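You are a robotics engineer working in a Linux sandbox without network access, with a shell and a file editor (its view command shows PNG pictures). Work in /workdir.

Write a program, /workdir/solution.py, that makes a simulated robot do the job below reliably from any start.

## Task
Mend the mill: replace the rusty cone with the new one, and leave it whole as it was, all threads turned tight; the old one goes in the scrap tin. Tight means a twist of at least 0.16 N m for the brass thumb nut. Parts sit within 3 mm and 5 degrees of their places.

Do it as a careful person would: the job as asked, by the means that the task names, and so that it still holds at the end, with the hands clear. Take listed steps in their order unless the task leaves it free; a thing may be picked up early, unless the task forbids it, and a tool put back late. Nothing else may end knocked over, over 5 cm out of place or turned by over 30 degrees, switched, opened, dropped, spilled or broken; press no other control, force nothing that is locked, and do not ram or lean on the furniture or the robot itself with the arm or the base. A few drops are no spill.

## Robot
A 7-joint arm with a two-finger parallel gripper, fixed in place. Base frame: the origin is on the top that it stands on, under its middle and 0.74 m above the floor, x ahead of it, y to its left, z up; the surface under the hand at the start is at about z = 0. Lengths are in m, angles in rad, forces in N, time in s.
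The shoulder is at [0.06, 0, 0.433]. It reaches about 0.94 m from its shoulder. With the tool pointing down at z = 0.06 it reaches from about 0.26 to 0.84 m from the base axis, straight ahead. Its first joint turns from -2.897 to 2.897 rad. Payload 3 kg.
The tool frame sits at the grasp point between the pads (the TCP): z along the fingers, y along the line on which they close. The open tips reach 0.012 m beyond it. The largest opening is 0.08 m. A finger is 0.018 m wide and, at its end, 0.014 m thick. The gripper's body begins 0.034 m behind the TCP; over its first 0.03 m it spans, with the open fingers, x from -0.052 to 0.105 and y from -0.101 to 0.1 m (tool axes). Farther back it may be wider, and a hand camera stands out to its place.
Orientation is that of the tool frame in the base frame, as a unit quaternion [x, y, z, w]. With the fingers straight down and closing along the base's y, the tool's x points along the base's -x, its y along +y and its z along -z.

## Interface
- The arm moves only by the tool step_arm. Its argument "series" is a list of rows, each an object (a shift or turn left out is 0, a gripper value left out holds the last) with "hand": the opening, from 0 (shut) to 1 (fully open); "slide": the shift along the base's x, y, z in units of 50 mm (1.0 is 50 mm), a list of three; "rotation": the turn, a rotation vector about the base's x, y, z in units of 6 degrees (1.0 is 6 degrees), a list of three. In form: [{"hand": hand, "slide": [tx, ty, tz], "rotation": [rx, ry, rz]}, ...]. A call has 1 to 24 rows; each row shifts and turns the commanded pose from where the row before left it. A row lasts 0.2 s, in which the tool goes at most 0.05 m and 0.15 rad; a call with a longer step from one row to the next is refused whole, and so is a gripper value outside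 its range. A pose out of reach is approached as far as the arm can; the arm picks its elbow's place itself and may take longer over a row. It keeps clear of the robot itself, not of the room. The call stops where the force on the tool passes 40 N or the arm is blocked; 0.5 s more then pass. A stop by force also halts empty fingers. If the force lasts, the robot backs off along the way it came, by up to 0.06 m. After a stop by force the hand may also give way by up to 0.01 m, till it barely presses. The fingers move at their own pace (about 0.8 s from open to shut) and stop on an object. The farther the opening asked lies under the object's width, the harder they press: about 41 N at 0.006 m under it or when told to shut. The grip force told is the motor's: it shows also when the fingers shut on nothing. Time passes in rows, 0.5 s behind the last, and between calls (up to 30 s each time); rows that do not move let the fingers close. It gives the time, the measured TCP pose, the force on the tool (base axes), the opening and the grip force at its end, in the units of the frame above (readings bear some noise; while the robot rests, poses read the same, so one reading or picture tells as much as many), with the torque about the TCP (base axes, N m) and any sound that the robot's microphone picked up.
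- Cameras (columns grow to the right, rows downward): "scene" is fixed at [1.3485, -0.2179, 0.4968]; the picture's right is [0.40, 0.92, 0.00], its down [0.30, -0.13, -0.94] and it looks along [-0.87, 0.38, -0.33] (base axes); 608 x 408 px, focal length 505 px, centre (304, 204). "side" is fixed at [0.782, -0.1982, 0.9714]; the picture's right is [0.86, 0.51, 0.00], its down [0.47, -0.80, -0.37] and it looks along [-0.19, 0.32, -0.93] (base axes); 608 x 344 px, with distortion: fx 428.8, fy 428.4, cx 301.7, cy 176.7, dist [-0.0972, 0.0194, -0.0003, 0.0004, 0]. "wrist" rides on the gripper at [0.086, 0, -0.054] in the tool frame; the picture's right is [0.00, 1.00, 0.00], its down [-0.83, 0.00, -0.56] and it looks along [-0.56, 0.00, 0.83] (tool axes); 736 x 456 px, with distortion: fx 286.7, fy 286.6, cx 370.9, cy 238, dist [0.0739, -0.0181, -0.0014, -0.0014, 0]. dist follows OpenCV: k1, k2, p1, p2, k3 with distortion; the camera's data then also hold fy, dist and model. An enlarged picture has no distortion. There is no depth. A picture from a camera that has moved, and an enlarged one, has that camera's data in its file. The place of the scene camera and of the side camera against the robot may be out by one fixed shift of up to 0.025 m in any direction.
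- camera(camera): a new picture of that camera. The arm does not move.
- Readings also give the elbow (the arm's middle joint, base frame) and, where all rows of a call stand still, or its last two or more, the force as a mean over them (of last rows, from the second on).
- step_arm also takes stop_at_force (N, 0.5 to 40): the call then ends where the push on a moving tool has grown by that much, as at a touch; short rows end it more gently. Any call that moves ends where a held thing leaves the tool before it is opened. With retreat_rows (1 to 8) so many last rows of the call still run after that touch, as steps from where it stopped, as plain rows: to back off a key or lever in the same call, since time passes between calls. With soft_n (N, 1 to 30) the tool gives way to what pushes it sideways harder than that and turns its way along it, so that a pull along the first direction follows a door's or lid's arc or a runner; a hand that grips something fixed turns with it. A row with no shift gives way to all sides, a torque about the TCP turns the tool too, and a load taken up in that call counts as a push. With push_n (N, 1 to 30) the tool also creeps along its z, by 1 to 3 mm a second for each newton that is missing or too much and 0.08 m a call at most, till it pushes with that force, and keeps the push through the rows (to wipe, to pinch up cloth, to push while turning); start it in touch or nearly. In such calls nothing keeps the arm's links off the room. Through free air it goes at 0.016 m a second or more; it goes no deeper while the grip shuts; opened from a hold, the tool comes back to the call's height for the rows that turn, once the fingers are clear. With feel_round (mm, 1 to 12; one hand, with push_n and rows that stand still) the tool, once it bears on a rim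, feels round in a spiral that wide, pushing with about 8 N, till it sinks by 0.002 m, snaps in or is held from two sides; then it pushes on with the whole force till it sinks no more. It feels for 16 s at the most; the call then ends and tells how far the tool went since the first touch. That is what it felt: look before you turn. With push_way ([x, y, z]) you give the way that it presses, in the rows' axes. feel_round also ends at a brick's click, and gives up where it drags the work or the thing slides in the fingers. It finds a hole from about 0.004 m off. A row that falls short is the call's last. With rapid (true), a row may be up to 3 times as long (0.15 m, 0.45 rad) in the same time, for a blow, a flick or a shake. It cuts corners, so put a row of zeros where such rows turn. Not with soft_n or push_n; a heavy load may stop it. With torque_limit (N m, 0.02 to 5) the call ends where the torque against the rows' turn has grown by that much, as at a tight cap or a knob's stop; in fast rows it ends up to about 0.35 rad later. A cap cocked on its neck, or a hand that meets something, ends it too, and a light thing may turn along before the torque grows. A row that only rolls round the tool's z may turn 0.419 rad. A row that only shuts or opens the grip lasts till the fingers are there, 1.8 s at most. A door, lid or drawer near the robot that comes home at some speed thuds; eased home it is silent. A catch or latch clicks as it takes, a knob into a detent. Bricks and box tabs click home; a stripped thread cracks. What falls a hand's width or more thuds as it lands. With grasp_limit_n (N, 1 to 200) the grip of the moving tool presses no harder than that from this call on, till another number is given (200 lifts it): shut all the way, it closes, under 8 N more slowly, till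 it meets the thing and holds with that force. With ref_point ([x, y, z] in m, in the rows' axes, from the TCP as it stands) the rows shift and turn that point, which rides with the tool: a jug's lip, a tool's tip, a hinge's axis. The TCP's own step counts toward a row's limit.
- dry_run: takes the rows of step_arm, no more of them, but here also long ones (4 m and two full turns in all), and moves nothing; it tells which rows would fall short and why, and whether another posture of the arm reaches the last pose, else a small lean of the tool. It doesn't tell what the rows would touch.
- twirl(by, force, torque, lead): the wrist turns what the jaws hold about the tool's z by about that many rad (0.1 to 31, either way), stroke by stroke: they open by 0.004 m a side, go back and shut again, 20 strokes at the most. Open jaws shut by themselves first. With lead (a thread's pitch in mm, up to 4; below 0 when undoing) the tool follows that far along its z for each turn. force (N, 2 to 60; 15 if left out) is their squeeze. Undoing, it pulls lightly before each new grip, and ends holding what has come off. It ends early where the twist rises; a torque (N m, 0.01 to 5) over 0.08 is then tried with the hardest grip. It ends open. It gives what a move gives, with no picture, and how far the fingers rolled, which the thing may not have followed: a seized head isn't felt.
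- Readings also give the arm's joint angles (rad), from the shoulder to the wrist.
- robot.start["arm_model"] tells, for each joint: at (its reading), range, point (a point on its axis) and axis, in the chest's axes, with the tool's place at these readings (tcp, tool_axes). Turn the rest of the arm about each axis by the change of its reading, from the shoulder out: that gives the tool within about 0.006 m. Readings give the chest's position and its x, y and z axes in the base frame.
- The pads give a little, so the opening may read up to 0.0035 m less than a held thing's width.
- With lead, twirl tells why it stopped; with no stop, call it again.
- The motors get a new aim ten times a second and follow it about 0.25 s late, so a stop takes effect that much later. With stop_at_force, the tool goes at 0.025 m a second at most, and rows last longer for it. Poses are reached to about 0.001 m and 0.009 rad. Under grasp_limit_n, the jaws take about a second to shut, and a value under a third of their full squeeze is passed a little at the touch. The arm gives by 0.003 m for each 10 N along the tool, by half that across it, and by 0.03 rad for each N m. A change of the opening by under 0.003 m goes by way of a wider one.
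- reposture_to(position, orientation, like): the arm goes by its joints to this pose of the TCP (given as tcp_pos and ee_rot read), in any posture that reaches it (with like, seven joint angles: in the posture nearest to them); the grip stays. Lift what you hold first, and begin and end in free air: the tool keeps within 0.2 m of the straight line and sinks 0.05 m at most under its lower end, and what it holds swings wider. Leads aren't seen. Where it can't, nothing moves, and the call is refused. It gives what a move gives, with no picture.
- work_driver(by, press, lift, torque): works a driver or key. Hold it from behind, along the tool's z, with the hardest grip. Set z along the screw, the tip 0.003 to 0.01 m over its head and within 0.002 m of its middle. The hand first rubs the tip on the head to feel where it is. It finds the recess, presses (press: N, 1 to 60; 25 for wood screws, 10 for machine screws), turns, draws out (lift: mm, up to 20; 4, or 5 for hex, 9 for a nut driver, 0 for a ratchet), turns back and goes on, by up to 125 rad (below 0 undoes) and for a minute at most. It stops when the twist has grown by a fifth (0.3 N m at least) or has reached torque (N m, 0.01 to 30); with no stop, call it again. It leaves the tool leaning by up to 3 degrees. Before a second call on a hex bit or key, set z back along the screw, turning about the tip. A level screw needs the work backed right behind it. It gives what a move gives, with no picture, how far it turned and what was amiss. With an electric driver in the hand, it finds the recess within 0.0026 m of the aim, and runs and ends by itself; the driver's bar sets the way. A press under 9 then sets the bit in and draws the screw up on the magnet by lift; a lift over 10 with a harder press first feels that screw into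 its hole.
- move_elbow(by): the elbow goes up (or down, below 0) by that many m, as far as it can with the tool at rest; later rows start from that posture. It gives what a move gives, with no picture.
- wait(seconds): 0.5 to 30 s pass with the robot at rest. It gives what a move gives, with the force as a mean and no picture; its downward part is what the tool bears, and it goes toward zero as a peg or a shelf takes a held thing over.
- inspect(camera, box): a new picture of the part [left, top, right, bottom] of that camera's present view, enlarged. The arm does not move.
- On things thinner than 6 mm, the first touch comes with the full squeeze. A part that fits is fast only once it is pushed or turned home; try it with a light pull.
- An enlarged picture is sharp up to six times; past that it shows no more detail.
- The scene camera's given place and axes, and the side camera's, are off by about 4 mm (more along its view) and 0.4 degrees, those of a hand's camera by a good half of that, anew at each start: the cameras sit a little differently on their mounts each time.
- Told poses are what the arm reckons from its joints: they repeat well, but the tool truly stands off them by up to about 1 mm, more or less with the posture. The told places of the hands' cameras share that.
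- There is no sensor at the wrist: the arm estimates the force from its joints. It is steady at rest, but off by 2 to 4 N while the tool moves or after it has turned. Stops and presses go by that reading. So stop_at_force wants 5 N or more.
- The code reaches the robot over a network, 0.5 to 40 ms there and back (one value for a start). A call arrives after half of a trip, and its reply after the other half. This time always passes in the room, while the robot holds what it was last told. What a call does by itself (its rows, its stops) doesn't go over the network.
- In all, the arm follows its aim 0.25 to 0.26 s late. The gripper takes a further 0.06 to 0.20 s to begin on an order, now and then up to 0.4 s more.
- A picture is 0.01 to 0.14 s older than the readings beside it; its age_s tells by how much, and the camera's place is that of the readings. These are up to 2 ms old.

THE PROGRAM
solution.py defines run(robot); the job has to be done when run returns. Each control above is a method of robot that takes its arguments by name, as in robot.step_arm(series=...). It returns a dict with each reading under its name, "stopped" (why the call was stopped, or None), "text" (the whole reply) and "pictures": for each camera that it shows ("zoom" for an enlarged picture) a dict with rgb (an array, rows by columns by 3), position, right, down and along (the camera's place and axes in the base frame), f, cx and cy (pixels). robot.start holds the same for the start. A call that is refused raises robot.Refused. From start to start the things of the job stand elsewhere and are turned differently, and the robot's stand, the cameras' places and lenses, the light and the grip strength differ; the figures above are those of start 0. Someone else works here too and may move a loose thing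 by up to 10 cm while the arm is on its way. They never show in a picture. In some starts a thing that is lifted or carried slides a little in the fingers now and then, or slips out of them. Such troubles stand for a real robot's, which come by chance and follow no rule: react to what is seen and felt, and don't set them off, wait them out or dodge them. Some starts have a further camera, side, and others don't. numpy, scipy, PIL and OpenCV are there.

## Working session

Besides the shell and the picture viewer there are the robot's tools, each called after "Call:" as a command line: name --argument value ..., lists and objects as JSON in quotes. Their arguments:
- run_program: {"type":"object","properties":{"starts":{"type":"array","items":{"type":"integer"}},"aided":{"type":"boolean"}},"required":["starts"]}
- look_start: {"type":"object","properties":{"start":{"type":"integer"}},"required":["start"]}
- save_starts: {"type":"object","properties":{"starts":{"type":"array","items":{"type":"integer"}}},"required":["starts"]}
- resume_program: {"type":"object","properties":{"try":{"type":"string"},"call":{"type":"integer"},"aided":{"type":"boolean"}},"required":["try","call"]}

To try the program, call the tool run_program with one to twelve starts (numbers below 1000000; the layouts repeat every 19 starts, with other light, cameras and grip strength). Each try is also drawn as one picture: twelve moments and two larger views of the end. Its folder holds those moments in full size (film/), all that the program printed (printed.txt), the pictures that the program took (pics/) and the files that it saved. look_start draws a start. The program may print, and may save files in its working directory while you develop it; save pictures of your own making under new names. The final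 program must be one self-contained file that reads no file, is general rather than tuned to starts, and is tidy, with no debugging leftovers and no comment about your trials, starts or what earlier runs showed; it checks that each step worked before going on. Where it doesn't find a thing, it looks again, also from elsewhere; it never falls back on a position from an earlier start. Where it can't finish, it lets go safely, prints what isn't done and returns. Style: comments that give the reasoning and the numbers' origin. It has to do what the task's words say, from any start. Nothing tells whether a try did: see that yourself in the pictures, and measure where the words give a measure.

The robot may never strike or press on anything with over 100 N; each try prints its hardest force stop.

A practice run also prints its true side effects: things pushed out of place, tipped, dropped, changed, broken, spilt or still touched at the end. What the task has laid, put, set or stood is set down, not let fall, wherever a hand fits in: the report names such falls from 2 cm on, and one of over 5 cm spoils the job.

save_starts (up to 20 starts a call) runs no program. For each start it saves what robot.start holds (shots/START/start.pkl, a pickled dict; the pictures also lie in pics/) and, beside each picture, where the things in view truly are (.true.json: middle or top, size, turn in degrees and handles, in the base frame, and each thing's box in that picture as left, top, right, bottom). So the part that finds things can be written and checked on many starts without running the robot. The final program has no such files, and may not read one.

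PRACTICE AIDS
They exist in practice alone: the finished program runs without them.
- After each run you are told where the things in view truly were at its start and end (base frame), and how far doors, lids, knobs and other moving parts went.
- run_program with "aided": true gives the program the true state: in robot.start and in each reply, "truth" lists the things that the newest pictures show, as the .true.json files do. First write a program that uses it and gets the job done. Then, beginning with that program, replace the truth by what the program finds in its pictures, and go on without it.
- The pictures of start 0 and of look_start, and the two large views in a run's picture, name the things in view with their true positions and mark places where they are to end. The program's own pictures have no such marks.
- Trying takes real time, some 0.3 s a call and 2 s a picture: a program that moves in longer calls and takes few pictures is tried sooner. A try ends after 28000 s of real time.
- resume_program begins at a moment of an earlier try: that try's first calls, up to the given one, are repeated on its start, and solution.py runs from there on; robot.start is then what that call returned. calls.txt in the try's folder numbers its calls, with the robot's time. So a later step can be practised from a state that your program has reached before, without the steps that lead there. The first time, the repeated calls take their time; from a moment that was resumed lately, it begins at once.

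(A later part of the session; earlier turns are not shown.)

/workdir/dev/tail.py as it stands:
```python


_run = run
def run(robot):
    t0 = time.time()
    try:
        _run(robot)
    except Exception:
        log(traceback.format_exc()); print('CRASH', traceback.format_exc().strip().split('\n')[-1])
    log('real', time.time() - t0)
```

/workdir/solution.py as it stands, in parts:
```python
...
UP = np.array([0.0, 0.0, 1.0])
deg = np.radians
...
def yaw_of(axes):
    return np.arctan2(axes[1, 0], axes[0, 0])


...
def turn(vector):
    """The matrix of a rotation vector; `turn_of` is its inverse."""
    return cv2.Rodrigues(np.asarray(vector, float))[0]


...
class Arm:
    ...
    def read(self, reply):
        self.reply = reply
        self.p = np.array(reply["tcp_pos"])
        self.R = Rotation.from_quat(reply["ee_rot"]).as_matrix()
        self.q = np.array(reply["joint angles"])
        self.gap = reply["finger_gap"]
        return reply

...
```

View /tmp/round_parts.png

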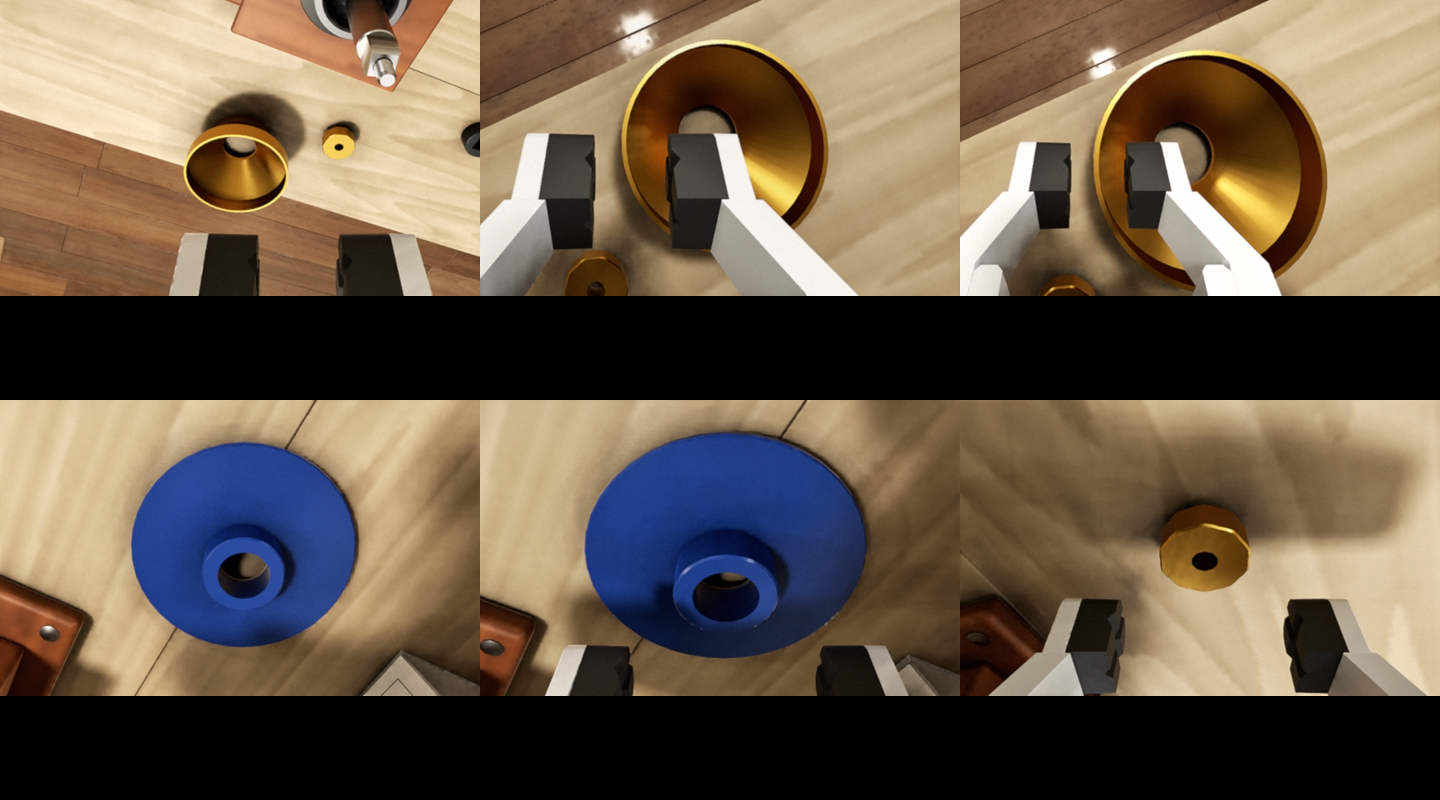

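```bash
cd /workdir && sed -n 520,617p solution.py && sed -n 718,804p solution.py && sed -n 1186,1345p solution.py
```

```text
    return x, np.mean(real & (np.abs(misses(x)) < 2))


def refine(pictures, shape, foot, axes):
    """Fit a shape's whole pose to several pictures. Gives the share of its outline found, its foot and its axes."""
    middle, spread = shape.middle, np.array([0.003] * 3 + [0.1] * 3)        # the coarse search is about that far out
    for reach in (10, 8, 5, 3, 3):
        found, centre = [], foot + axes @ middle
        for picture in pictures:
            outline = shape.posed(foot - centre, axes, picture.position - centre)
            shown, normal = outline.seen(picture, centre, np.eye(3))
            if len(normal) > 8:
                pixel, real = trace(picture, centre + shown.points, normal, shown.cue, reach)
                found.append((picture, shown.points, normal, pixel, real))
        if len(found) < 2:
            return 0.0, foot, axes
        real = np.concatenate([view[-1] for view in found])

        def misses(x):
            place, turned = centre + x[:3], turn(x[3:])
            return real * np.concatenate([np.sum((picture.pixel(place + points @ turned.T) - pixel) * normal, 1)
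                                          for picture, points, normal, pixel, _ in found])

        x = least_squares(lambda y: np.r_[misses(y), y / spread], np.zeros(6),
                          loss="cauchy", f_scale=reach / 3, x_scale=spread).x
        axes = turn(x[3:]) @ axes
        foot = centre + x[:3] - axes @ middle
    return np.mean(real & (np.abs(misses(x)) < 2)), foot, axes


def sightings(pictures, model, poses, centre, reach, step, cap, least=0.4, count=2):
    """The best separate places (foot, axes) within `reach` of `centre` for a model in one of the poses (shift, axes).

    The score is the mean contrast of its edges, in all pictures that show most of them, as a share of `cap`.
    """
    places, border = grid(centre, reach, step, centre[2]), int(0.11 / step)     # no model reaches farther out
    size = len(places)
    total, views = np.zeros((2, len(poses), size, size), np.float32)
    for picture in pictures:
        layers, toward = {}, (picture.position - places).astype(np.float32)
        for index, pose in enumerate(poses):
            edges, score, number = model.posed(*pose, picture.position - centre), 0, 0
            for point, outward, cue, side in zip(*edges.fields()):
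                # Seen from straight above at an edge's own height, moving the part only shifts that edge.
                height = round(point[2] / step) * step
                if height not in layers:
                    layer = grid(centre, (size // 2 + border) * step, step, centre[2] + height)
                    layers[height] = picture.sample(layer, 0.7)
                (i, j), (k, m) = np.round(point[:2] / step + [-outward[:2], outward[:2]]).astype(int) + border
                change = layers[height][i:i + size, j:j + size] - layers[height][k:k + size, m:m + size]
                change = change @ cue.astype(np.float32) if cue.any() else np.linalg.norm(change, axis=-1)
                shown = np.isfinite(change)
                if side:
                    shown &= side * (toward @ outward.astype(np.float32)) > 0
                score, number = score + np.where(shown, np.clip(change / cap, -0.5, 1), 0), number + shown
            enough = number >= 0.6 * np.sum(1 - np.abs(edges.side) / 2)
            total[index] += np.where(enough, score / np.maximum(number, 1), 0)
            views[index] += enough
    scores = total / (views + 0.1)
    best, which = scores.max(0), scores.argmax(0)
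    peaks = np.argwhere((best == ndimage.maximum_filter(best, 9)) & (best > least))
    tops = sorted(map(tuple, peaks), key=lambda top: -best[top])
    return [(places[top] + poses[which[top]][0], poses[which[top]][1]) for top in tops[:count]]


def upright(turns):
    """Poses of a standing part, 10 degrees apart, of which `turns` look alike (0: all)."""
    return [(np.zeros(3), turn(UP * yaw)) for yaw in np.arange(36 // (turns or 36)) * deg(10)]


def locate(pictures, shape, centre, reach, sink):
    """The poses (share found, foot, axes) that a part which may lean or lie has near `centre`, the likeliest first.

    None of them reaches more than `sink` below the centre's height.
    """
    found = []
    for tilt in shape.tilts:
        turned = [axes @ turn(deg(tilt)) for _, axes in upright(0 if shape.round and tilt[1] in (0, 180) else 1)]
        poses = [(shape.resting(axes), axes) for axes in turned]
        for pose in sightings(pictures, shape, poses, centre, reach, step=0.003, cap=30, least=0.25):
            found.append(refine(pictures, shape, *pose))
    # Seen from above, a part looks much the same either way up; but the wrong way up it sinks into the ground.
    found = [pose for pose in found if pose[1][2] + (shape.points @ pose[2][2]).min() > centre[2] - sink]
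    return sorted(found, key=lambda pose: -pose[0])


# ---------------------------------------------------------------------------------------------
# The mill's parts. Their sizes and heights are measured on this make of mill, and hold wherever it stands.
# ---------------------------------------------------------------------------------------------

TIPS = 0.0125           # how far the finger tips reach past the TCP
CORNER = 0.0155         # and how far below it the corner of a leaning finger may be
SPINDLE_TOP = 0.185
NUT_REST = 0.182        # the foot of the loose nut, where it rests on the thread's start
BOX_TOP = 0.078         # the board that tops the mill's wooden box
TIN_FLOOR = 0.004
PITCH = 0.00125         # the spindle's thread is an M8



class Part:
    """A thing of the job, and where it is now.

    solids: those that contain it, in its own frame; the one that is gripped comes first.
    turns: how many of its yaws look alike (0: round).  seat: the height of its foot in the mill.
    """

    def __init__(self, name, solids, edges, shape=None, grip=None, turns=0, seat=0.0):
        self.name, self.solids, self.edges, self.shape = name, [Solid(*solid) for solid in solids], edges, shape
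        self.grip, self.turns, self.seat, self.height = grip, turns, seat, self.solids[0].top
        self.depth = grip and self.height - grip.point[2] + TIPS    # how far it can slide in the fingers
        self.foot, self.yaw = None, 0.0                             # no foot: it is in the hand, or lost
        self.twist = 0.0                                            # its turn against the hand when last taken

    def spare_grip(self, tilt, twist):
        """The grip for standing it up from that tilt, where it is turned by `twist` against the hand."""
        if self.shape is CONE_SHAPE:        # nearer its weight
            return self.grip._replace(point=UP * 0.062)
        if self.shape is CRANK_SHAPE and abs(np.sin(twist)) > 0.6:      # its arm is in a finger's way at the hub
            return Grip(0.072 * heading(twist) + UP * 0.024, 0.0235, 0.04)
        if self.shape is LID_SHAPE and abs(tilt) > np.pi / 2:       # the ring on its underside just fits the open hand
            return Grip(UP * -0.0085, 0.076, 0.08, np.pi, deg(62))
        if self.shape is HOPPER_SHAPE and abs(tilt) > deg(135):     # upside down, it offers its flange
            return Grip(UP * 0.003, 0.059, 0.074, np.pi, deg(60))
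        if self.shape is HOPPER_SHAPE and abs(tilt) > deg(55):      # off the spindle, the hand may lean either way
            return self.grip._replace(lean=0.0, slack=deg(67))
        return self.grip

    def placed(self, solids=None):
        """Its solids in the room."""
        tops = [(self.foot + turn(UP * self.yaw) @ at(solid, solid.top), solid) for solid in solids or self.solids]
        return [solid._replace(x=x, y=y, top=top, yaw=self.yaw) for (x, y, top), solid in tops]

    def hulls(self):
        return [solid.hull(self.foot[2]) for solid in self.placed()]


class Hold:
    """How a part sits in the hand: with the hand at `lean` it stands, turned by `twist` against the hand."""

    def __init__(self, part, lean, grip=None, twist=0.0):
        self.part, self.lean, self.twist = part, lean, twist
        self.grip, self.width, self.opening = (grip or part.grip)[:3]
        self.hangs = self.grip[2] + part.depth      # below the TCP, at the most
        self.rights = True                          # it stands once it is let go

    def tcp(self, foot, yaw):
        return foot + turn(UP * yaw) @ self.grip

    def foot(self, tcp, yaw):
        return tcp - turn(UP * yaw) @ self.grip


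def make_parts():
    """The mill's five parts from the top down, then the new cone, the tin and the mill's body."""
    # Each grip keeps the finger tips 1.5 mm or more off what lies below.
    # The hopper is wider than the hand opens. Its rim is pinched, with a lean that keeps the palm off the spindle.
    # A cone is held by its round shaft, as deep as the palm allows over the spindle.
    cone = [(0, 0, 0.01, 0.09), (0, 0, 0.018, 0.027)], CONE_BORE, CONE_SHAPE, Grip(UP * 0.075, 0.018, 0.034)
    crank = [(0, 0, 0.015, 0.016), (0.026, 0, 0.011, 0.005), (0.046, 0, 0.011, 0.005), (0.072, 0, 0.013, 0.04)]
    body = [(0, 0, 0.002, 0.012, (0.075, 0.075)), (0, 0, 0.002, BOX_TOP + 0.002, (0.059, 0.059)),
            (0, 0, 0.005, SPINDLE_TOP)]
    knob = Grip(UP * 0.014, 0.029, 0.045)       # the nut and the crank's hub are alike in size
    return (Part("nut", [(0, 0, 0.015, 0.016)], NUT_EDGES, NUT_SHAPE, knob, seat=0.174),
            Part("crank", crank, CRANK_HUB + CRANK_ARM, CRANK_SHAPE, knob, turns=1, seat=0.157),
            Part("lid", [(0, 0, 0.015, 0.023), (0, 0, 0.046, 0.009)], LID_EDGES, LID_SHAPE,
                 Grip(UP * 0.023, 0.029, 0.048, slack=deg(16)), seat=0.134),
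            Part("hopper", [(0, 0, 0.044, 0.047)], HOPPER_EDGES, HOPPER_SHAPE,
                 Grip(np.array([0.0018, -0.0425, 0.0475]), 0.004, 0.016, deg(45), deg(21)), seat=0.093),
            Part("rusty cone", *cone, seat=0.083),
            Part("new cone", *cone, seat=0.083),
            Part("tin", [(0, 0, 0.004, 0.03, (0.063, 0.053))], TIN_EDGES, turns=2),
            Part("mill", body, BODY_EDGES, turns=4))


# ---------------------------------------------------------------------------------------------
# The wrist camera
# ---------------------------------------------------------------------------------------------

FOUND = 0.55        # share of a part's edges that must show for it to count as seen

# A finger's tip and its upper part, each between two layers (z in the tool frame, inner y, outer y from the pad).
FINGER = ((0.012, 0.0, 0.014), (-0.009, 0.0, 0.015)), ((-0.009, 0.002, 0.016), (-0.04, 0.006, 0.03))


    def blanked(self, pictures, but=None):
        """The pictures without the things whose places are known. The tin stays, as things may lie in it."""
        for picture in pictures:
            for hull in [hull for part in self.others(but) if part is not self.tin for hull in part.hulls()]:
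                picture.blank(hull)
        return pictures

    def standing(self, part, pictures, centre, reach):
        """Likely poses (foot, axes) of the tin or of a standing cone on the table, best first."""
        # The tin is large and pale against the wood; a cone's bore is small, and black in bright steel.
        edges, step, cap = (TIN_OUTLINE, 0.006, 20) if part is self.tin else (CONE_BORE[::2], 0.002, 120)
        found = sightings(pictures, edges, upright(part.turns), centre, reach, step, cap, count=30)
        return [pose for pose in found if self.table.lookup(self.table.top, pose[0])][:2]

    def survey(self):
        """Find and measure the mill, map the table, and find the tin and the new cone on it."""
        self.find_mill()
        pictures = self.all_round(at(self.mill, LOOKOUT), self.eyes.look)
        self.body.yaw = best_yaw(pictures, BODY_EDGES, self.mill, high=np.pi / 2)
        self.table = Table(self.mill, self.blanked(pictures))
        for part in (self.tin, self.new):
            for foot, axes in self.standing(part, pictures, self.mill, 0.48)[:1]:
                part.foot, part.yaw = foot, yaw_of(axes)
            self.find(part, lambda: self.glance(part), self.mill)
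        self.table.update([self.tin, self.new])
        self.travel(self.mill, self.kin.bearing(self.mill) - ROLLS[1])
        self.arm.fingers(0.05)
        if not self.calibrate(0.215):       # the tips just over the knob: near views fix the axis to under 1 mm
            raise Trouble("the mill could not be measured")

    def close_look(self, part, place, pictures, reach=0.03):
        """The pose of the part at that place, in a list, from the pictures and three more; empty if it isn't there."""
        slanted = self.attempt(lambda: self.orbit(place)) or []
        if place[2] < 0.05:     # it isn't on the mill
            self.blanked(slanted, part)
        found = locate(pictures + slanted, part.shape, place, reach, sink=0.0035)
        # A part shows some 0.7 of its outline, the mirroring cone 0.5 or more; other things mostly match less.
        return [(foot, axes) for share, foot, axes in found[:1] if share > (0.48 if part is self.new else 0.53)]

    def on_mill(self, part, pictures):
        """Poses of a part that has fallen back onto the mill. On the spindle it is in reach of the usual grip."""
        foot = self.mill + UP * (NUT_REST if part is self.nut else part.seat)
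        if part is self.hopper:
            yield from self.close_look(part, foot, pictures)
        if not (part is self.new and self.in_mill(self.rusty)):
            yield foot, turn(UP * (best_yaw(pictures, CRANK_ARM, foot) if part is self.crank else part.yaw))
        if part.shape is CONE_SHAPE and not self.in_mill(self.hopper):
            yield from self.close_look(part, at(foot, BOX_TOP), pictures, 0.06)

    def whereabouts(self, part, place):
        """Poses at which a part lost near `place` may be. When they are used up, it looks again from farther off."""
        # Circles of 0.15 m round a lattice of 0.2 m leave no gaps. The arm reaches the table from 0.26 to 0.84 m.
        steps = [i * heading(0) + j * heading(np.pi / 3) for i, j in product(range(-2, 3), repeat=2)]
        centres, seen = at(place, 0) + 0.2 * np.array(sorted(steps, key=np.linalg.norm)), []
        nearest = np.linalg.norm(centres - self.mill, axis=1).argmin()
        for index, centre in enumerate(centres):
            distance = np.linalg.norm((centre - self.kin.shoulder)[:2])
            on_table = self.table.lookup(self.table.signed(self.table.top), centre) > -0.05
            if not (on_table and 0.2 < distance < 0.9 and np.linalg.norm(centre - self.mill) < 0.5):
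                continue
            pictures = self.all_round(at(self.stand_over(centre), 0.33), lambda: self.eyes.zoom(ring(centre, 0.15), 0))
            if part is self.tin:
                yield from self.standing(part, self.blanked(pictures, part), centre, 0.15)
                continue
            if index == nearest:
                yield from self.on_mill(part, pictures)
            for share, foot, axes in locate(self.blanked(pictures, part), part.shape, centre, 0.15, sink=0.012)[:3]:
                middle = foot + axes @ part.shape.middle
                if share > 0.47 and all(np.linalg.norm(middle - other) > 0.025 for other in seen):
                    seen.append(middle)
                    for pose in self.close_look(part, at(middle, TIN_FLOOR * self.in_tin(middle)), pictures):
                        yield pose
                        seen.pop()      # it is there, but the hand failed: look at it anew from the next place

    def find(self, part, confirm, place=None):
        """Try `confirm` with the part where it was last seen, then wherever it may be, till that gives True.

        A part that has fallen over is first stood up, and one that no grip can get at is first pushed into the clear.
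        The rusty cone is left alone if it has fallen into the tin.
        """
        for tries in range(10):
            if part.foot is not None:
                if self.attempt(confirm):
                    return
                place = part.foot
            say("looking for the", part.name)
            for foot, axes in self.whereabouts(part, place):
                stands = axes[2, 2] > np.cos(deg(5))
                part.foot, part.yaw = foot, yaw_of(axes)
                if part is self.rusty and self.in_tin(foot + axes @ part.shape.middle):
                    return
                if stands and self.attempt(confirm):
                    return
                if part is self.tin or stands and self.in_mill(part):
                    continue
                if self.rescue(part, foot, axes) or self.attempt(lambda: self.shove(part, foot, axes)):
                    # Look at it anew; but what still can't be taken after six tries may be something else.
                    if part.foot is not None or tries < 6:
                        place = self.arm.aim
                        break
            else:
                break
        part.foot = None
        raise Trouble("the %s was not found in a pose in which it can be taken" % part.name)

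    def glance(self, part):
        """Look at a thing from above; True if it is where it is taken to be."""
        self.stand_over(part.foot)
        return self.eyes.check(part, 0.015)

    # ----- Picking up and setting down -----

    def roomiest(self, hold, foot, options, solids):
        """Of these (yaw, cost) for the hand with the part at `foot`, the best for room and for the joints; or None.

        25 mm of room and 0.6 rad of margin are enough, and count alike; a unit of cost weighs as 2 mm.
        """
        ranked = []
        for yaw, cost in options:
            yaw = self.wound(yaw, foot)
            room, ease = self.judge(hold, foot, yaw, solids)
            if ease:
                ranked.append((min(room, 0.025) + 0.04 * min(ease, 0.6) - 0.002 * cost, yaw))
        return max(ranked)[1] if ranked else None

    def way_to_grip(self, hold, foot, yaw, solids):
        """The hand's yaw for taking a part in that pose: the usual one if it has room, else the roomiest; or None."""
        if hold.part.turns:
            options = [(yaw + turned, turned / 2) for turned in (0, np.pi)]
        else:
            cost = 8 if hold.part.twist else 3      # taken again as it was before, it can go back turned as it was
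            options = [(yaw - hold.part.twist + turned, turned and cost) for turned in np.arange(24) * deg(15)]
        return self.roomiest(hold, foot, options, solids)

    def pick(self, part, lean):
        """Take the part from where it is taken to be. False if it isn't there, or if the hand has no room."""
        arm, hold, mounted = self.arm, Hold(part, lean), self.in_mill(part)
        solids = self.solids(part, not mounted)
        yaw = self.way_to_grip(hold, part.foot, part.yaw, solids)
        if yaw is None:
            return False
        self.travel(hold.tcp(part.foot, yaw), yaw, lean)
        arm.fingers(hold.opening)
        # Loose things get moved, so look on the way down: from 0.1 m, then with the tips just clear of it.
        for above, span in () if mounted else ((0.1, 0.012), (0.035, 0.004)):
            arm.move(hold.tcp(part.foot, yaw) + UP * above, yaw, speed=0.1)
            seen = part.yaw
            if not self.eyes.check(part, span):
                return False
            yaw += part.yaw - seen
            if not self.judge(hold, part.foot, yaw, solids)[1]:
                return False
        hold.twist = part.twist = wrap(part.yaw - yaw)
        if not self.grasp(hold, hold.tcp(part.foot, yaw), yaw):
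            return False
        if mounted and part is self.nut and not self.nut_is_free():     # on the spindle it may have caught the thread
            self.unscrew(NUT_REST)
        return True

    def grasp(self, hold, tcp, yaw, aside=0.0):
```

```bash
cd /workdir && sed -n 1345,1366p solution.py && sed -n 1472,1562p solution.py && sed -n 1600,1683p solution.py; ls src 2>/dev/null; cat final.sh mk.sh
```

```text
    def grasp(self, hold, tcp, yaw, aside=0.0):
        """Come down round the part, or by way of `aside`, and shut the fingers.

        False if they land on something, or read more than the pads' give of 3 mm off the part's width.
        """
        arm = self.arm
        arm.move(tcp + aside + UP * 0.035, yaw, speed=0.1)
        arm.settle(arm.aim, 0.001)
        if arm.touch(tcp[2], force=8, speed=0.015):
            if arm.p[2] > tcp[2] + 0.006:       # half of the grip's depth
                return False
            tcp = at(tcp, arm.p[2] + 0.002)
        if np.any(aside):
            arm.line(tcp, speed=0.02)
        arm.settle(tcp)
        if abs(arm.fingers(0) - hold.width) > min(0.003, hold.width / 2):
            arm.fingers(hold.opening)
            return False
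        self.take(hold)
        return True

    def take(self, hold):
    def let_go(self, height):
        """Open the fingers round a part that stands at this height, and note where it does."""
        arm, part = self.arm, self.hold.part
        part.foot, part.yaw = at(self.hold.foot(arm.p, arm.yaw), height), arm.yaw + self.hold.twist
        arm.fingers(self.hold.opening)

    def set_down(self, foot, yaw, early=0.005):
        """Stand the held part there, with the hand at that yaw. False if it bears too high by more than `early`."""
        arm, hold = self.arm, self.hold
        tcp = hold.tcp(foot, yaw)
        self.travel(tcp, yaw, hold.lean)
        arm.move(tcp + UP * 0.05)
        # Fast down to where it would bear if it had slid as far as it can, then slowly.
        if arm.touch(tcp[2] + hold.part.depth + 0.005, force=8, speed=0.02):
            if arm.p[2] > tcp[2] + hold.part.depth + early:
                return False
        elif not arm.touch(tcp[2] - 0.012):
            return False
        self.let_go(foot[2])
        return True

    def parking_place(self, hold, start):
        """A place on bare wood and a yaw of the hand, where the held part and the hand both have room; or None."""
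        part, table, solids, ranked = hold.part, self.table, self.solids(hold.part), []
        if self.in_mill(self.rusty):        # it will stand in the tin by the time the part is picked up again
            solids.append(Solid(*self.tin.foot[:2], 0.015, TIN_FLOOR + self.rusty.height))
        feet = grid(self.mill, 0.34, 0.015).reshape(-1, 3)
        feet = feet[table.lookup(table.room, feet) > 0.02]
        feet = feet[table.lookup(table.air, np.linspace(feet, self.mill, 12)).min(0) > 0.04]
        # Merits are in metres of room for the hand. Near the mill is best, but a part that slips must not fall off
        # the table, nor on its way onto other things: a cone topples at a nudge.
        merit = 0.1 * np.minimum(table.lookup(table.room, feet), 0.08) - 0.09 * np.linalg.norm(feet - self.mill, axis=1)
        merit += 0.07 * np.minimum(table.lookup(table.inland, feet), 0.2)
        for other in self.others(part):
            if not self.in_mill(other):
                passes = np.linalg.norm(np.linspace(feet, self.mill, 12) - at(other.foot, 0), axis=-1).min(0)
                merit += (0.07 if other in (self.new, self.tin) else 0.03) * np.minimum(passes, 0.18)
        for way in start + wrap(np.arange(12) * deg(30)):
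            tcps = hold.tcp(feet, way)
            room = np.min([table.clearance(*hand_balls(places, way, hold.lean, hold.opening + 0.01), solids)
                           for places in (tcps, tcps - BACK * hand_axes(way, hold.lean)[:, 2])], 0)
            room = np.minimum(room, table.standing_room(part, feet, way + hold.twist, solids) - 0.005)
            # The joints are at ease with the wrist (0.2 m behind the TCP) 0.42 to 0.7 m from the shoulder's axis.
            wrists = tcps - 0.2 * hand_axes(way, hold.lean)[:, 2] - self.kin.shoulder
            strain = np.maximum(np.abs(np.linalg.norm(wrists[:, :2], axis=1) - 0.56) - 0.14, 0)
            yaws = self.wound(way, feet.T)
            # The less the hand turns, the less the load is swung about.
            scores, room = merit - 0.2 * strain - 0.008 * np.abs(yaws - start), np.minimum(room, 0.025)
            fits = (room > 0.008) & (strain < 0.08) & (np.abs(self.kin.bearing(feet.T) - yaws - ROLLS[1]) < STROKE / 2)
            ranked += [(scores[i] + room[i], room[i], i, yaws[i]) for i in np.flatnonzero(fits)]
        # The forearm and the joints are slow to judge, and can only lower a score: so take the best first.
        best, place, usual = -np.inf, None, Hold(part, part.grip.lean)
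        for score, room, i, yaw in sorted(ranked, reverse=True)[:600]:
            if score <= best:
                break
            left, ease = self.judge(hold, feet[i], yaw, solids)
            score -= max(room - left, 0) + 0.04 * max(0.4 - ease, 0)
            if score > best and left > 0.008 and ease > 0.2:
                again = self.way_to_grip(usual, feet[i], yaw + hold.twist, solids)      # it is picked up there again
                if again is not None and self.judge(usual, feet[i], again, solids)[0] > 0.008:
                    best, place = score, (feet[i], yaw)
        return place

    def park(self, wish=None):
        """Stand the held part on the table, with the hand's yaw near to what it is or to the one wished for."""
        # If it bears too high at a second place as well, nothing is in the way, but it hangs askew in the fingers.
        for early in (0.005, 0.04, 0.04):
            place = self.parking_place(self.hold, self.arm.yaw if wish is None else wish)
            if not place:
                break
            if self.set_down(*place, early):
                return True
            self.table.block(place[0])
        raise Trouble("there is no room to set down the %s" % self.hold.part.name)

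    def carry(self, part, deliver, lean=None):
        """Take a part and deliver it, again if it slips out on the way. Gives what `deliver` gives."""
        lost = None
        for _ in range(6):
            try:
                if not self.arm.holding:
                    self.find(part, lambda: self.pick(part, part.grip.lean if lean is None else lean), lost)
                return deliver() if self.arm.holding else True
            except Dropped as slip:
                say(slip)
                part.yaw, lost = self.arm.yaw + self.hold.twist, self.hold.foot(self.arm.p, self.arm.yaw)
                self.arm.fingers(self.hold.opening)
        raise Trouble("the %s keeps slipping out of the fingers" % part.name)

    # ----- The scrap tin -----


    # ----- Work on the mill -----

    def thread(self, seat):
        """Lower the held part down the spindle till its foot bears at that height, and let go. False if it sticks."""
        arm, hold, part = self.arm, self.hold, self.hold.part
        # It goes back turned as it was; a round part may be turned otherwise if the hand then has much more room.
        turns = np.arange(part.turns or 24) * 2 * np.pi / (part.turns or 24)
        options = [(self.mill_yaw - hold.twist + turned, 8 * bool(turned and not part.turns)) for turned in turns]
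        yaw = self.roomiest(hold, at(self.mill, seat), options, self.solids(part, mill=False))
        if yaw is None:
            return False
        above, height = hold.tcp(at(self.mill, SPINDLE_TOP + part.depth + 0.003), yaw), seat + hold.grip[2]
        self.travel(above, yaw, hold.lean)
        arm.move(above, speed=0.08)
        arm.settle(above)
        felt = np.inf
        for _ in range(4):
            if arm.p[2] < height + 0.005 or not arm.touch(height + 0.004, force=7, speed=0.008):
                arm.touch(height - 0.008)
            # A part that has slid down in the fingers is seated with the hand still high: it sinks no more.
            if arm.p[2] < height + 0.0015 or felt - 0.0015 < arm.p[2] < height + part.depth - 0.003:
                self.let_go(seat)
                return True
            felt = arm.p[2]
            arm.feel_round(10)
        arm.line(at(above, arm.p[2] + 0.002), yaw, speed=0.02)
        return False

    def height_of(self, part):
        """The height of the foot of the topmost part, felt with a finger tip on each side of the spindle."""
        arm, top, middle = self.arm, part.seat + part.height, self.kin.bearing(self.mill) - ROLLS[1]
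        arm.move(at(arm.aim, max(arm.aim[2], top + 0.03)), speed=0.05)
        arm.move(at(self.mill, top + 0.03), middle + wrap(self.mill_yaw - middle, np.pi / 2), 0.0)
        arm.fingers(0.022)      # the square's corners pass between the tips, and the 0.03 m knobs don't
        arm.touch(top + TIPS - 0.006)
        height = part.seat + arm.p[2] - TIPS - top
        arm.move(arm.aim + UP * 0.002, speed=0.02)
        return height

    def square_cone(self):
        """The cone turns freely. Pinch its square, which stands out of the lid, to face the crank's way."""
        arm = self.arm
        yaw = arm.yaw + wrap(self.mill_yaw - arm.yaw, np.pi / 2)
        for askew in (0.0, 0.5, -0.5):      # pads that meet the corners don't turn it
            arm.roll(yaw + askew - arm.yaw)
            flats = abs(arm.fingers(0, 20) - 0.013) < 0.0012        # the square reads 13 mm over its flats
            if flats:
                arm.roll(yaw - arm.yaw, pace=0.2)
            arm.fingers(0.024)
            if flats:
                return True
        return False

    def mount(self):
        """Put the held part on its seat, and make sure that it is there."""
        part = self.hold.part
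        if not self.thread(part.seat):
            return False
        # 5 degrees and 3 mm are allowed; the limits below leave room for the error of the measurement.
        if part is self.crank:
            self.arm.move(at(self.mill, 0.215), speed=0.05)
            picture = self.eyes.zoom(np.vstack(part.hulls()), 0.01, finest=1700)
            part.yaw = best_yaw([picture], CRANK_ARM, self.mill + UP * part.seat, *self.mill_yaw + deg([-30, 30]))
            return abs(wrap(part.yaw - self.mill_yaw)) < deg(3.5) and abs(self.height_of(part) - part.seat) < 0.002
        # The lid lies right only on a seated hopper, and the square shows only on a seated cone.
        return part is not self.lid or (abs(self.height_of(part) - part.seat) < 0.002 and self.square_cone())

    def build(self):
        """Put the parts on the spindle. What doesn't seat comes off again, with the part that it sits on."""
        stack, level = [self.new, self.hopper, self.lid, self.crank], 0
        for _ in range(14):     # the four parts, and five setbacks
            if self.carry(stack[level], self.mount):
                level += 1
                if level == len(stack):
                    return
                continue
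            say("the", stack[level].name, "did not seat")
            self.carry(stack[level], self.park)
            if level > 1:
                level -= 1
                self.carry(stack[level], self.park)
        raise Trouble("the %s does not seat" % stack[level].name)

a_head.py
b_arm.py
c_picture.py
d_fit.py
e_parts.py
f_eyes.py
g_table.py
h_job.py
#!/bin/bash
cd /workdir; cat src/[a-z]_*.py | grep -vE '^\s*(st|log|tr)\(|# dev$' > solution.py
python /tmp/lint.py; python -c "import ast;ast.parse(open('/workdir/solution.py').read())"; wc -l solution.py; awk 'length>120{n++} END{print n+0, "long lines"}' solution.py
#!/bin/bash
cd /workdir; cat src/[a-z]_*.py dev/dbg.py dev/rec.py "$@" dev/tail.py > solution.py; python -m pyflakes solution.py 2>/dev/null | head; python -c "import ast;ast.parse(open('/workdir/solution.py').read())"
```

```bash
cd /workdir && sed -n 884,892p solution.py && sed -n 1366,1471p solution.py && grep -n "part.foot, part.yaw = foot, yaw_of(axes)" src/h_job.py && grep -n "def find(self" -A 36 src/h_job.py && sed -n 1684,1796p solution.py
```

```text
    def check(self, part, span):
        """Enlarge a level part within `span` of where it is taken to be. If it is there, note its exact pose."""
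        picture = self.zoom(part.foot + part.edges.points @ turn(UP * part.yaw).T, span + 0.008)
        x, share = fit(picture, part.edges, level(part.foot, part.yaw), [span, span] + [0.12] * bool(part.turns))
        if share >= FOUND:
            part.foot, part.yaw = part.foot + at(x, 0), part.yaw + sum(x[2:])
        return share >= FOUND


    def take(self, hold):
        self.hold, hold.part.foot = hold, None
        self.arm.take(hold.part)

    def rescues(self, part, foot, axes):
        """Ways (yaw, hold when taken, hold when set down) to stand up a part in any pose; the best first.

        The fingers close along the level line about which it has tipped, so leaning the hand back stands it up.
        """
        way, count, plans = np.arctan2(axes[1, 2], axes[0, 2]), 2, []
        if abs(axes[2, 2]) > np.cos(deg(7)):        # upright or upside down: any level line will do
            way, count = yaw_of(axes), 4 if part.turns else 12
        leans, solids = deg(np.arange(-70, 81, 2.5)), self.solids(part)
        ground = BOX_TOP if foot[2] + (part.shape.points @ axes[2]).min() > 0.07 else 0.0
        for yaw in self.wound(way + np.arange(count) * 2 * np.pi / count, foot):
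            tilt, local = np.arctan2(axes[:, 2] @ heading(yaw), axes[2, 2]), turn(-UP * yaw) @ axes
            twist = yaw_of(turn([0, -tilt, 0]) @ local)     # the part's turn against the hand, once it stands
            grip = part.spare_grip(tilt, twist)
            point = turn([0, tilt, 0]) @ grip.point
            point[2] = max(point[2], ground + CORNER - foot[2])
            hull = part.shape.points @ local.T - point
            for lean in leans[np.abs(wrap(leans - tilt - grip.lean)) <= grip.slack]:
                first = Hold(part, lean, grip._replace(point=point))
                room, ease = self.judge(first, foot, yaw, solids)
                for last in leans if ease else ():
                    swing, left = turn([0, last - lean, 0]), abs(wrap(tilt + last - lean))
                    height, rights = max(-(hull @ swing[2]).min(), CORNER), left < part.shape.rights
                    # It has to fall upright; failing that it is turned onto its side, or only moved to a clear place.
                    rests = last == lean or abs(left - np.pi / 2) < deg(15) and abs(tilt) > deg(135)
                    if (rights or rests) and headroom(height, last) > 0:
                        then = Hold(part, last, grip._replace(point=at(swing @ point, height)), twist)
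                        then.hangs, then.rights = np.linalg.norm(hull, axis=1).max(), rights
                        # The tilt that is left counts most; odd leans, little room and strained joints 0.3 each.
                        cost = left + (not rights) + 0.15 * (abs(lean - part.grip.lean) + abs(last - part.grip.lean))
                        plans.append((cost - 15 * min(room, 0.02) - 0.5 * min(ease, 0.6), yaw, first, then))
        return [plan[1:] for plan in sorted(plans, key=lambda plan: plan[0])]

    def rescue(self, part, foot, axes):
        """Take a part that leans, lies or is hemmed in, and stand it in a clear place. False if no grip has room."""
        arm, tried = self.arm, []
        for yaw, first, then in self.rescues(part, foot, axes):
            # Finding a place is slow, so only eight ways are tried, and none much like another.
            if len(tried) == 8 or any(abs(then.lean - lean) < deg(8) and abs(yaw - way) < 0.1 for way, lean in tried):
                continue
            tried.append((yaw, then.lean))
            # What can't be stood up at once is given a quarter turn as well, for a better chance the next time.
            wish = yaw if then.rights else self.wound(yaw + np.pi / 2, foot)
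            if self.parking_place(then, wish):
                break
        else:
            return False

        def take():
            tcp = first.tcp(foot, yaw)
            self.travel(tcp, yaw, first.lean)
            arm.fingers(first.opening + 0.006)
            arm.move(tcp + UP * 0.06, speed=0.1)
            overhangs = part is self.hopper and abs(axes[2, 2]) < 0.7       # the lying hopper's rim: enter by its mouth
            return self.grasp(then, tcp, yaw, overhangs * 0.01 * at(axes[:, 2], 0))

        part.foot = None
        if not self.attempt(take):
            return True
        outward = at(foot - self.mill, 0)
        if 0.06 < np.linalg.norm(outward) < 0.12:       # its edge may lie under the board that tops the box
            arm.move(arm.aim + 0.012 * (outward / np.linalg.norm(outward) + UP), speed=0.03)
        self.park(wish)
        arm.move(arm.aim - BACK * arm.R[:, 2], speed=0.03)      # out along the fingers: the part may lean on them
        return True

    def shoves(self, part, points):
        """Ways (TCPs along the stroke, yaw, lean) to push the part with these corners into the clear; best first."""
        table, solids, middle, ranked = self.table, self.solids(part), at(points.mean(0), 0), []
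        for way, length in product(map(heading, self.body.yaw + np.arange(24) * deg(15)), (0.07, 0.035)):
            before, *after = [table.clearance(points + step * way, 0, solids) for step in np.linspace(0, length, 4)]
            goal = middle + length * way
            # It may slide along what it lies against, within the map's 4 mm, but has to end on open wood.
            if min(after) > min(before, 0.005) - 0.004 and table.lookup(table.room, goal) > 0.03:
                merit = length + min(after[-1], 0.05) + 0.3 * min(np.linalg.norm(goal - self.mill), 0.2)
                ranked.append((merit - 0.3 * np.linalg.norm(goal - self.within_reach(goal)), length, tuple(way)))
        itself = [Solid(x, y, 0.0, z) for x, y, z in points[::3]]
        # The tips pass just over the table, or else over the mill's plate.
        heights = [height for height in CORNER + np.array([0.002, 0.012]) if height < points[:, 2].max() + 0.005]
        for _, length, way in sorted(ranked, reverse=True):
            # The fingers are 0.01 m thick to their middle, and come down 0.01 m behind it.
            stroke = middle + np.outer(np.linspace(-0.02, length - 0.01, 3) + ((points - middle) @ way).min(), way)
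            for height, lean, roll in product(heights, deg([0, 25, -25]), np.linspace(*ROLLS[::2], 17)):
                hold, yaw = Hold(part, lean, Grip(UP * height, 0.0, 0.0)), self.kin.bearing(middle) - roll
                hand = hand_balls(stroke[0] + UP * height, yaw, lean, 0.0)
                if (table.clearance(*hand, solids + itself, 0.4) > 0.002
                        and all(self.judge(hold, place, yaw, solids)[1] for place in stroke)):
                    yield stroke + UP * height, yaw, lean

    def shove(self, part, foot, axes):
        """Push a part along the table with the shut fingers. False if there is no room for that."""
        arm, plans = self.arm, self.shoves(part, foot + part.shape.points @ axes.T) if foot[2] < 0.06 else []
        for stroke, yaw, lean in plans:
            part.foot = None
            self.travel(stroke[0], yaw, lean)
            arm.fingers(0, 15)
            arm.move(stroke[0] + UP * 0.06, speed=0.1)
            if not arm.touch(stroke[0][2], force=8, speed=0.015):
                arm.line(stroke[-1], speed=0.02, eased=False, stop_at_force=10)
            return True
        return False

185:                part.foot, part.yaw = foot, yaw_of(axes)
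252:                part.foot, part.yaw = foot, yaw_of(axes)
238:    def find(self, part, confirm, place=None):
239-        """Try `confirm` with the part where it was last seen, then wherever it may be, till that gives True.
240-
241-        A part that has fallen over is first stood up, and one that no grip can get at is first pushed into the clear.
242-        The rusty cone is left alone if it has fallen into the tin.
243-        """
244-        for tries in range(10):
245-            if part.foot is not None:
246-                if self.attempt(confirm):
247-                    return
248-                place = part.foot
249-            say("looking for the", part.name)
250-            for foot, axes in self.whereabouts(part, place):
251-                stands = axes[2, 2] > np.cos(deg(5))
252-                part.foot, part.yaw = foot, yaw_of(axes)
253-                log('   pose', part.name, foot, 'tilt %.0f' % np.degrees(np.arccos(axes[2, 2]))); tr(self.arm, part.name)
254-                if part is self.rusty and self.in_tin(foot + axes @ part.shape.middle):
255-                    return
256-                if stands and self.attempt(confirm):
257-                    return
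258-                if part is self.tin or stands and self.in_mill(part):
259-                    continue
260-                if self.rescue(part, foot, axes) or self.attempt(lambda: self.shove(part, foot, axes)):
261-                    # Look at it anew; but what still can't be taken after six tries may be something else.
262-                    if part.foot is not None or tries < 6:
263-                        place = self.arm.aim
264-                        break
265-            else:
266-                break
267-        part.foot = None
268-        raise Trouble("the %s was not found in a pose in which it can be taken" % part.name)
269-
270-    def glance(self, part):
271-        """Look at a thing from above; True if it is where it is taken to be."""
272-        self.stand_over(part.foot)
273-        return self.eyes.check(part, 0.015)
274-
    def nut_is_free(self):
        """Try the gripped nut with a light pull: 3 mm of the arm's give are 10 N."""
        arm, start, height = self.arm, self.arm.aim, self.arm.p[2]
        arm.line(at(start, height + 0.003), speed=0.01)
        if arm.p[2] > height + 0.002:
            return True
        arm.line(start, speed=0.02)
        return False

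    def grip_nut(self, foot, roll, squeeze):
        """Take a new grip on the nut, whose foot is at that height, with the last joint at `roll`."""
        arm = self.arm
        arm.fingers(0.038)      # 4 mm clear of it on each side
        arm.roll(self.kin.bearing(self.mill) - roll - arm.yaw)
        arm.move(at(self.mill, foot + self.nut.grip.point[2]), speed=0.03)
        arm.settle(arm.aim, 0.001)
        if abs(arm.fingers(0, squeeze) - self.nut.grip.width) > 0.003:
            raise Trouble("the fingers did not find the nut")

    def unscrew(self, foot):
        """Turn off the nut, whose foot is at that height, stroke by stroke, and end holding it."""
        arm, nut = self.arm, self.nut
        for stroke in range(14):        # its six turns are nine strokes; only the first needs the hardest grip
            self.grip_nut(foot, ROLLS[0], 30 if stroke else HARDEST)
            arm.roll(STROKE, LEAD)
            foot = min(foot + LEAD, NUT_REST)
            if foot > NUT_REST - 0.001 and self.nut_is_free():
                arm.fingers(0)
                self.take(Hold(nut, 0.0))
                return
        raise Trouble("the nut did not come off")

    def screw_on(self):
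        """Set the nut on the spindle and run it down with a grip of 15 N, which slips at some 0.2 N m."""
        arm, nut = self.arm, self.nut
        for _ in range(3):
            if self.carry(nut, lambda: self.thread(NUT_REST)):
                break
            self.carry(nut, self.park)
        else:
            raise Trouble("the nut does not go on the spindle")
        foot = NUT_REST
        for _ in range(3):
            while foot > self.tight - LEAD / 2:
                self.grip_nut(max(foot, self.tight), ROLLS[2], 15)
                arm.roll(-STROKE, -LEAD, pace=0.3)
                foot -= LEAD
            arm.fingers(0.038)
            foot = self.height_of(nut)
            if foot < self.tight + PITCH / 2:
                return
        raise Trouble("the nut does not run down the thread")

    def tighten(self):
        """Turn slowly with a hard grip till the twist has risen to TWIST at once, twice in a row.

        The twist is only estimated, and a drift of that estimate can end one stroke but hardly two so early.
        """
        arm, proofs = self.arm, 0
        for _ in range(8):
            # The arm's estimate of the twist drifts least at this end of the last joint's range.
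            self.grip_nut(self.tight, ROLLS[2], HARDEST)
            yaw = arm.yaw
            arm.roll(-1.2, pace=0.05, torque_limit=TWIST)
            proofs = proofs + 1 if "torque" in (arm.reply["stopped"] or "") and yaw - arm.yaw < 0.4 else 0
            if proofs >= 2:
                arm.fingers(0.045)
                if abs(self.height_of(self.nut) - self.tight) < PITCH / 2:
                    return
        raise Trouble("the nut did not come tight")

    # ----- The steps -----

    def take_apart(self):
        """Feel how high the tight nut sits, undo it, and stand it and the three parts under it on the table."""
        self.tight = self.height_of(self.nut)
        self.unscrew(self.tight)
        for part in (self.nut, self.crank, self.lid, self.hopper):
            self.carry(part, self.park)

    def steps(self):
        return [("finding the mill, the tin and the new cone", self.survey),
                ("taking off the nut, the crank, the lid and the hopper", self.take_apart),
                ("putting the rusty cone in the tin", self.scrap),
                ("fitting the new cone, the hopper, the lid and the crank", self.build),
                ("screwing the nut on", self.screw_on),
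                ("tightening the nut", self.tighten)]

    def stand_clear(self):
        """Set down what is held, failing that right where the hand is, and take the open hand up and away."""
        arm = self.arm
        with suppress(Trouble, self.robot.Refused):
            if arm.holding:
                self.park()
        with suppress(Trouble, self.robot.Refused):
            if arm.holding:
                arm.touch(0.0, speed=0.01)
        with suppress(Trouble, self.robot.Refused):
            arm.fingers(arm.gap + 0.012)
            arm.move(at(arm.aim, max(arm.aim[2], 0.35)), speed=0.08)


def run(robot):
    job = Job(robot)
    steps = job.steps()
    try:
        while steps:
            steps[0][1]()
            steps.pop(0)
        say("The mill is mended, its nut is tight, and the rusty cone is in the tin.")
    except Exception as trouble:        # whatever it is, the hand must not be left holding a part in the air
        say("Stopped: %s. Not done: %s." % (trouble, "; ".join(words for words, _ in steps)))
    job.stand_clear()
```

```bash
cd /workdir && python3 - <<'E'
p='src/h_job.py'
s=open(p).read()
old='''        The rusty cone is left alone if it has fallen into the tin.
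        """
        for tries in range(10):
'''
new='''        The rusty cone is left alone if it has fallen into the tin.
        """
        last_yaw = part.yaw
        for tries in range(10):
'''
assert s.count(old)==1
s=s.replace(old,new)
old='''                stands = axes[2, 2] > np.cos(deg(5))
                part.foot, part.yaw = foot, yaw_of(axes)
'''
new='''                stands = axes[2, 2] > np.cos(deg(5))
                if stands and not part.turns:       # a round part's turn doesn't show: keep the one last known
                    axes = axes @ turn(UP * (last_yaw - yaw_of(axes)))
                part.foot, part.yaw = foot, yaw_of(axes)
'''
assert s.count(old)==1
s=s.replace(old,new)
open(p,'w').write(s)
E
./final.sh && diff bak/final1.py solution.py; grep -n "self.middle" solution.py
```

```text
unused top ['run']
unused methods []
unread attrs set()
unused local posed {'eye'}
UNDEFINED top angle
UNDEFINED top x
UNDEFINED top y
UNDEFINED top z
1799 solution.py
0 long lines
1265a1266
>         last_yaw = part.yaw
1273a1275,1276
>                 if stands and not part.turns:       # a round part's turn doesn't show: keep the one last known
>                     axes = axes @ turn(UP * (last_yaw - yaw_of(axes)))
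421:        self.middle = self.points.mean(0)
422:        self.round = np.linalg.norm(self.middle[:2]) < 0.001
426:        return -at(axes @ self.middle, (self.points @ axes[2]).min())
```

Call:
run_program --starts '[3104,3112,1004,1005,3107]'

```text
start 3104: the program ran to its end; ended at 694 s after 391 calls; force stops 0; side effects: none; picture: runs/055_start3104/film.png
truly, at the start (base frame, m): new cone middle [0.156, 0.497, 0.045], turned -72.0 degrees; brass hopper middle [0.233, 0.403, 0.117], turned 45.0 degrees; hopper lid middle [0.233, 0.403, 0.146], turned 45.0 degrees; mill crank middle [0.258, 0.428, 0.176], turned 45.0 degrees; brass thumb nut middle [0.233, 0.403, 0.182], turned 45.0 degrees; scrap top [0.367, 0.623, 0.004], turned 176.0 degrees; poppy mill leaflet middle [0.064, 0.68, 0.133], turned 48.0 degrees
truly, at the end (base frame, m): new cone middle [0.234, 0.403, 0.128], turned -45.0 degrees; brass hopper middle [0.233, 0.402, 0.117], turned 45.0 degrees; hopper lid middle [0.233, 0.403, 0.146], turned 45.0 degrees; mill crank middle [0.258, 0.428, 0.176], turned 45.0 degrees; brass thumb nut middle [0.233, 0.403, 0.182], turned -137.0 degrees; rusty cone middle [0.369, 0.622, 0.049], turned -130.0 degrees; scrap top [0.367, 0.623, 0.004], turned 176.0 degrees; poppy mill leaflet middle [0.064, 0.68, 0.133], turned 48.0 degrees; scrap tin middle [0.367, 0.623, 0.015], turned 176.0 degrees
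The mill is mended, its nut is tight, and the rusty cone is in the tin.

start 3112: the program ran to its end; ended at 683 s after 393 calls; force stops 0; side effects: none; picture: runs/055_start3112/film.png
truly, at the start (base frame, m): new cone middle [0.512, 0.266, 0.045], turned 125.0 degrees; brass hopper middle [0.375, 0.332, 0.117], turned 45.0 degrees; hopper lid middle [0.375, 0.332, 0.146], turned 45.0 degrees; mill crank middle [0.4, 0.357, 0.176], turned 45.0 degrees; brass thumb nut middle [0.375, 0.332, 0.182], turned 45.0 degrees; scrap top [0.547, 0.457, 0.004], turned -23.0 degrees
truly, at the end (base frame, m): new cone middle [0.375, 0.332, 0.128], turned 136.0 degrees; brass hopper middle [0.375, 0.332, 0.117], turned 45.0 degrees; hopper lid middle [0.375, 0.332, 0.146], turned 45.0 degrees; mill crank middle [0.399, 0.357, 0.176], turned 46.0 degrees; brass thumb nut middle [0.375, 0.332, 0.182], turned 106.0 degrees; rusty cone middle [0.546, 0.458, 0.049], turned -151.0 degrees; scrap top [0.548, 0.457, 0.004], turned -23.0 degrees; poppy mill leaflet middle [0.1, 0.448, 0.133], turned 29.0 degrees; scrap tin middle [0.548, 0.457, 0.015], turned -23.0 degrees
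The mill is mended, its nut is tight, and the rusty cone is in the tin.

start 1004: the program ran to its end; ended at 754 s after 432 calls; force stops 0; side effects: none; picture: runs/055_start1004/film.png
truly, at the start (base frame, m): new cone middle [0.428, 0.548, 0.045], turned -124.0 degrees; brass hopper middle [0.375, 0.332, 0.117], turned 45.0 degrees; hopper lid middle [0.375, 0.332, 0.146], turned 45.0 degrees; mill crank middle [0.399, 0.357, 0.176], turned 45.0 degrees; brass thumb nut middle [0.375, 0.332, 0.182], turned 45.0 degrees; scrap top [0.551, 0.499, 0.004], turned -45.0 degrees
truly, at the end (base frame, m): new cone middle [0.374, 0.332, 0.128], turned -45.0 degrees; brass hopper middle [0.375, 0.332, 0.117], turned 38.0 degrees; hopper lid middle [0.375, 0.332, 0.146], turned 45.0 degrees; mill crank middle [0.399, 0.357, 0.176], turned 45.0 degrees; brass thumb nut middle [0.375, 0.332, 0.182], turned 107.0 degrees; rusty cone middle [0.552, 0.498, 0.049], turned -149.0 degrees; scrap top [0.551, 0.499, 0.004], turned -45.0 degrees; poppy mill leaflet middle [0.252, 0.628, 0.133], turned 56.0 degrees; scrap tin middle [0.551, 0.499, 0.015], turned -45.0 degrees
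looking for the hopper
The mill is mended, its nut is tight, and the rusty cone is in the tin.

start 1005: the program ran to its end; ended at 664 s after 375 calls; force stops 0; side effects: none; picture: runs/055_start1005/film.png
truly, at the start (base frame, m): new cone middle [0.495, 0.493, 0.045], turned -76.0 degrees; brass hopper middle [0.339, 0.438, 0.117], turned 45.0 degrees; hopper lid middle [0.339, 0.438, 0.146], turned 45.0 degrees; mill crank middle [0.364, 0.463, 0.176], turned 45.0 degrees; brass thumb nut middle [0.339, 0.438, 0.182], turned 45.0 degrees; scrap top [0.521, 0.718, 0.004], turned 49.0 degrees
truly, at the end (base frame, m): new cone middle [0.339, 0.438, 0.128], turned -45.0 degrees; brass hopper middle [0.339, 0.438, 0.117], turned 46.0 degrees; hopper lid middle [0.34, 0.439, 0.146], turned 45.0 degrees; mill crank middle [0.364, 0.463, 0.176], turned 45.0 degrees; brass thumb nut middle [0.339, 0.438, 0.182], turned -134.0 degrees; rusty cone middle [0.509, 0.697, 0.049], turned -76.0 degrees; scrap top [0.521, 0.718, 0.004], turned 49.0 degrees; poppy mill leaflet middle [0.149, 0.593, 0.133], turned 44.0 degrees
The mill is mended, its nut is tight, and the rusty cone is in the tin.

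start 3107: the program ran to its end; ended at 687 s after 398 calls; force stops 0; side effects: none; picture: runs/055_start3107/film.png
truly, at the start (base frame, m): new cone middle [0.431, -0.2, 0.045], turned -54.0 degrees; brass hopper middle [0.332, -0.233, 0.117], turned -45.0 degrees; hopper lid middle [0.332, -0.233, 0.146], turned -45.0 degrees; mill crank middle [0.357, -0.258, 0.176], turned -45.0 degrees; brass thumb nut middle [0.332, -0.233, 0.182], turned -45.0 degrees; scrap top [0.47, -0.395, 0.004], turned 133.0 degrees; poppy mill leaflet middle [0.594, -0.127, 0.133], turned -53.0 degrees
truly, at the end (base frame, m): new cone middle [0.332, -0.234, 0.128], turned -134.0 degrees; brass hopper middle [0.332, -0.233, 0.117], turned -44.0 degrees; hopper lid middle [0.332, -0.234, 0.146], turned -45.0 degrees; mill crank middle [0.357, -0.258, 0.176], turned -44.0 degrees; brass thumb nut middle [0.332, -0.233, 0.182], turned 14.0 degrees; rusty cone middle [0.468, -0.394, 0.049], turned 122.0 degrees; scrap top [0.47, -0.395, 0.004], turned 133.0 degrees; poppy mill leaflet middle [0.594, -0.127, 0.133], turned -53.0 degrees; scrap tin middle [0.47, -0.395, 0.015], turned 133.0 degrees
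The mill is mended, its nut is tight, and the rusty cone is in the tin.
```

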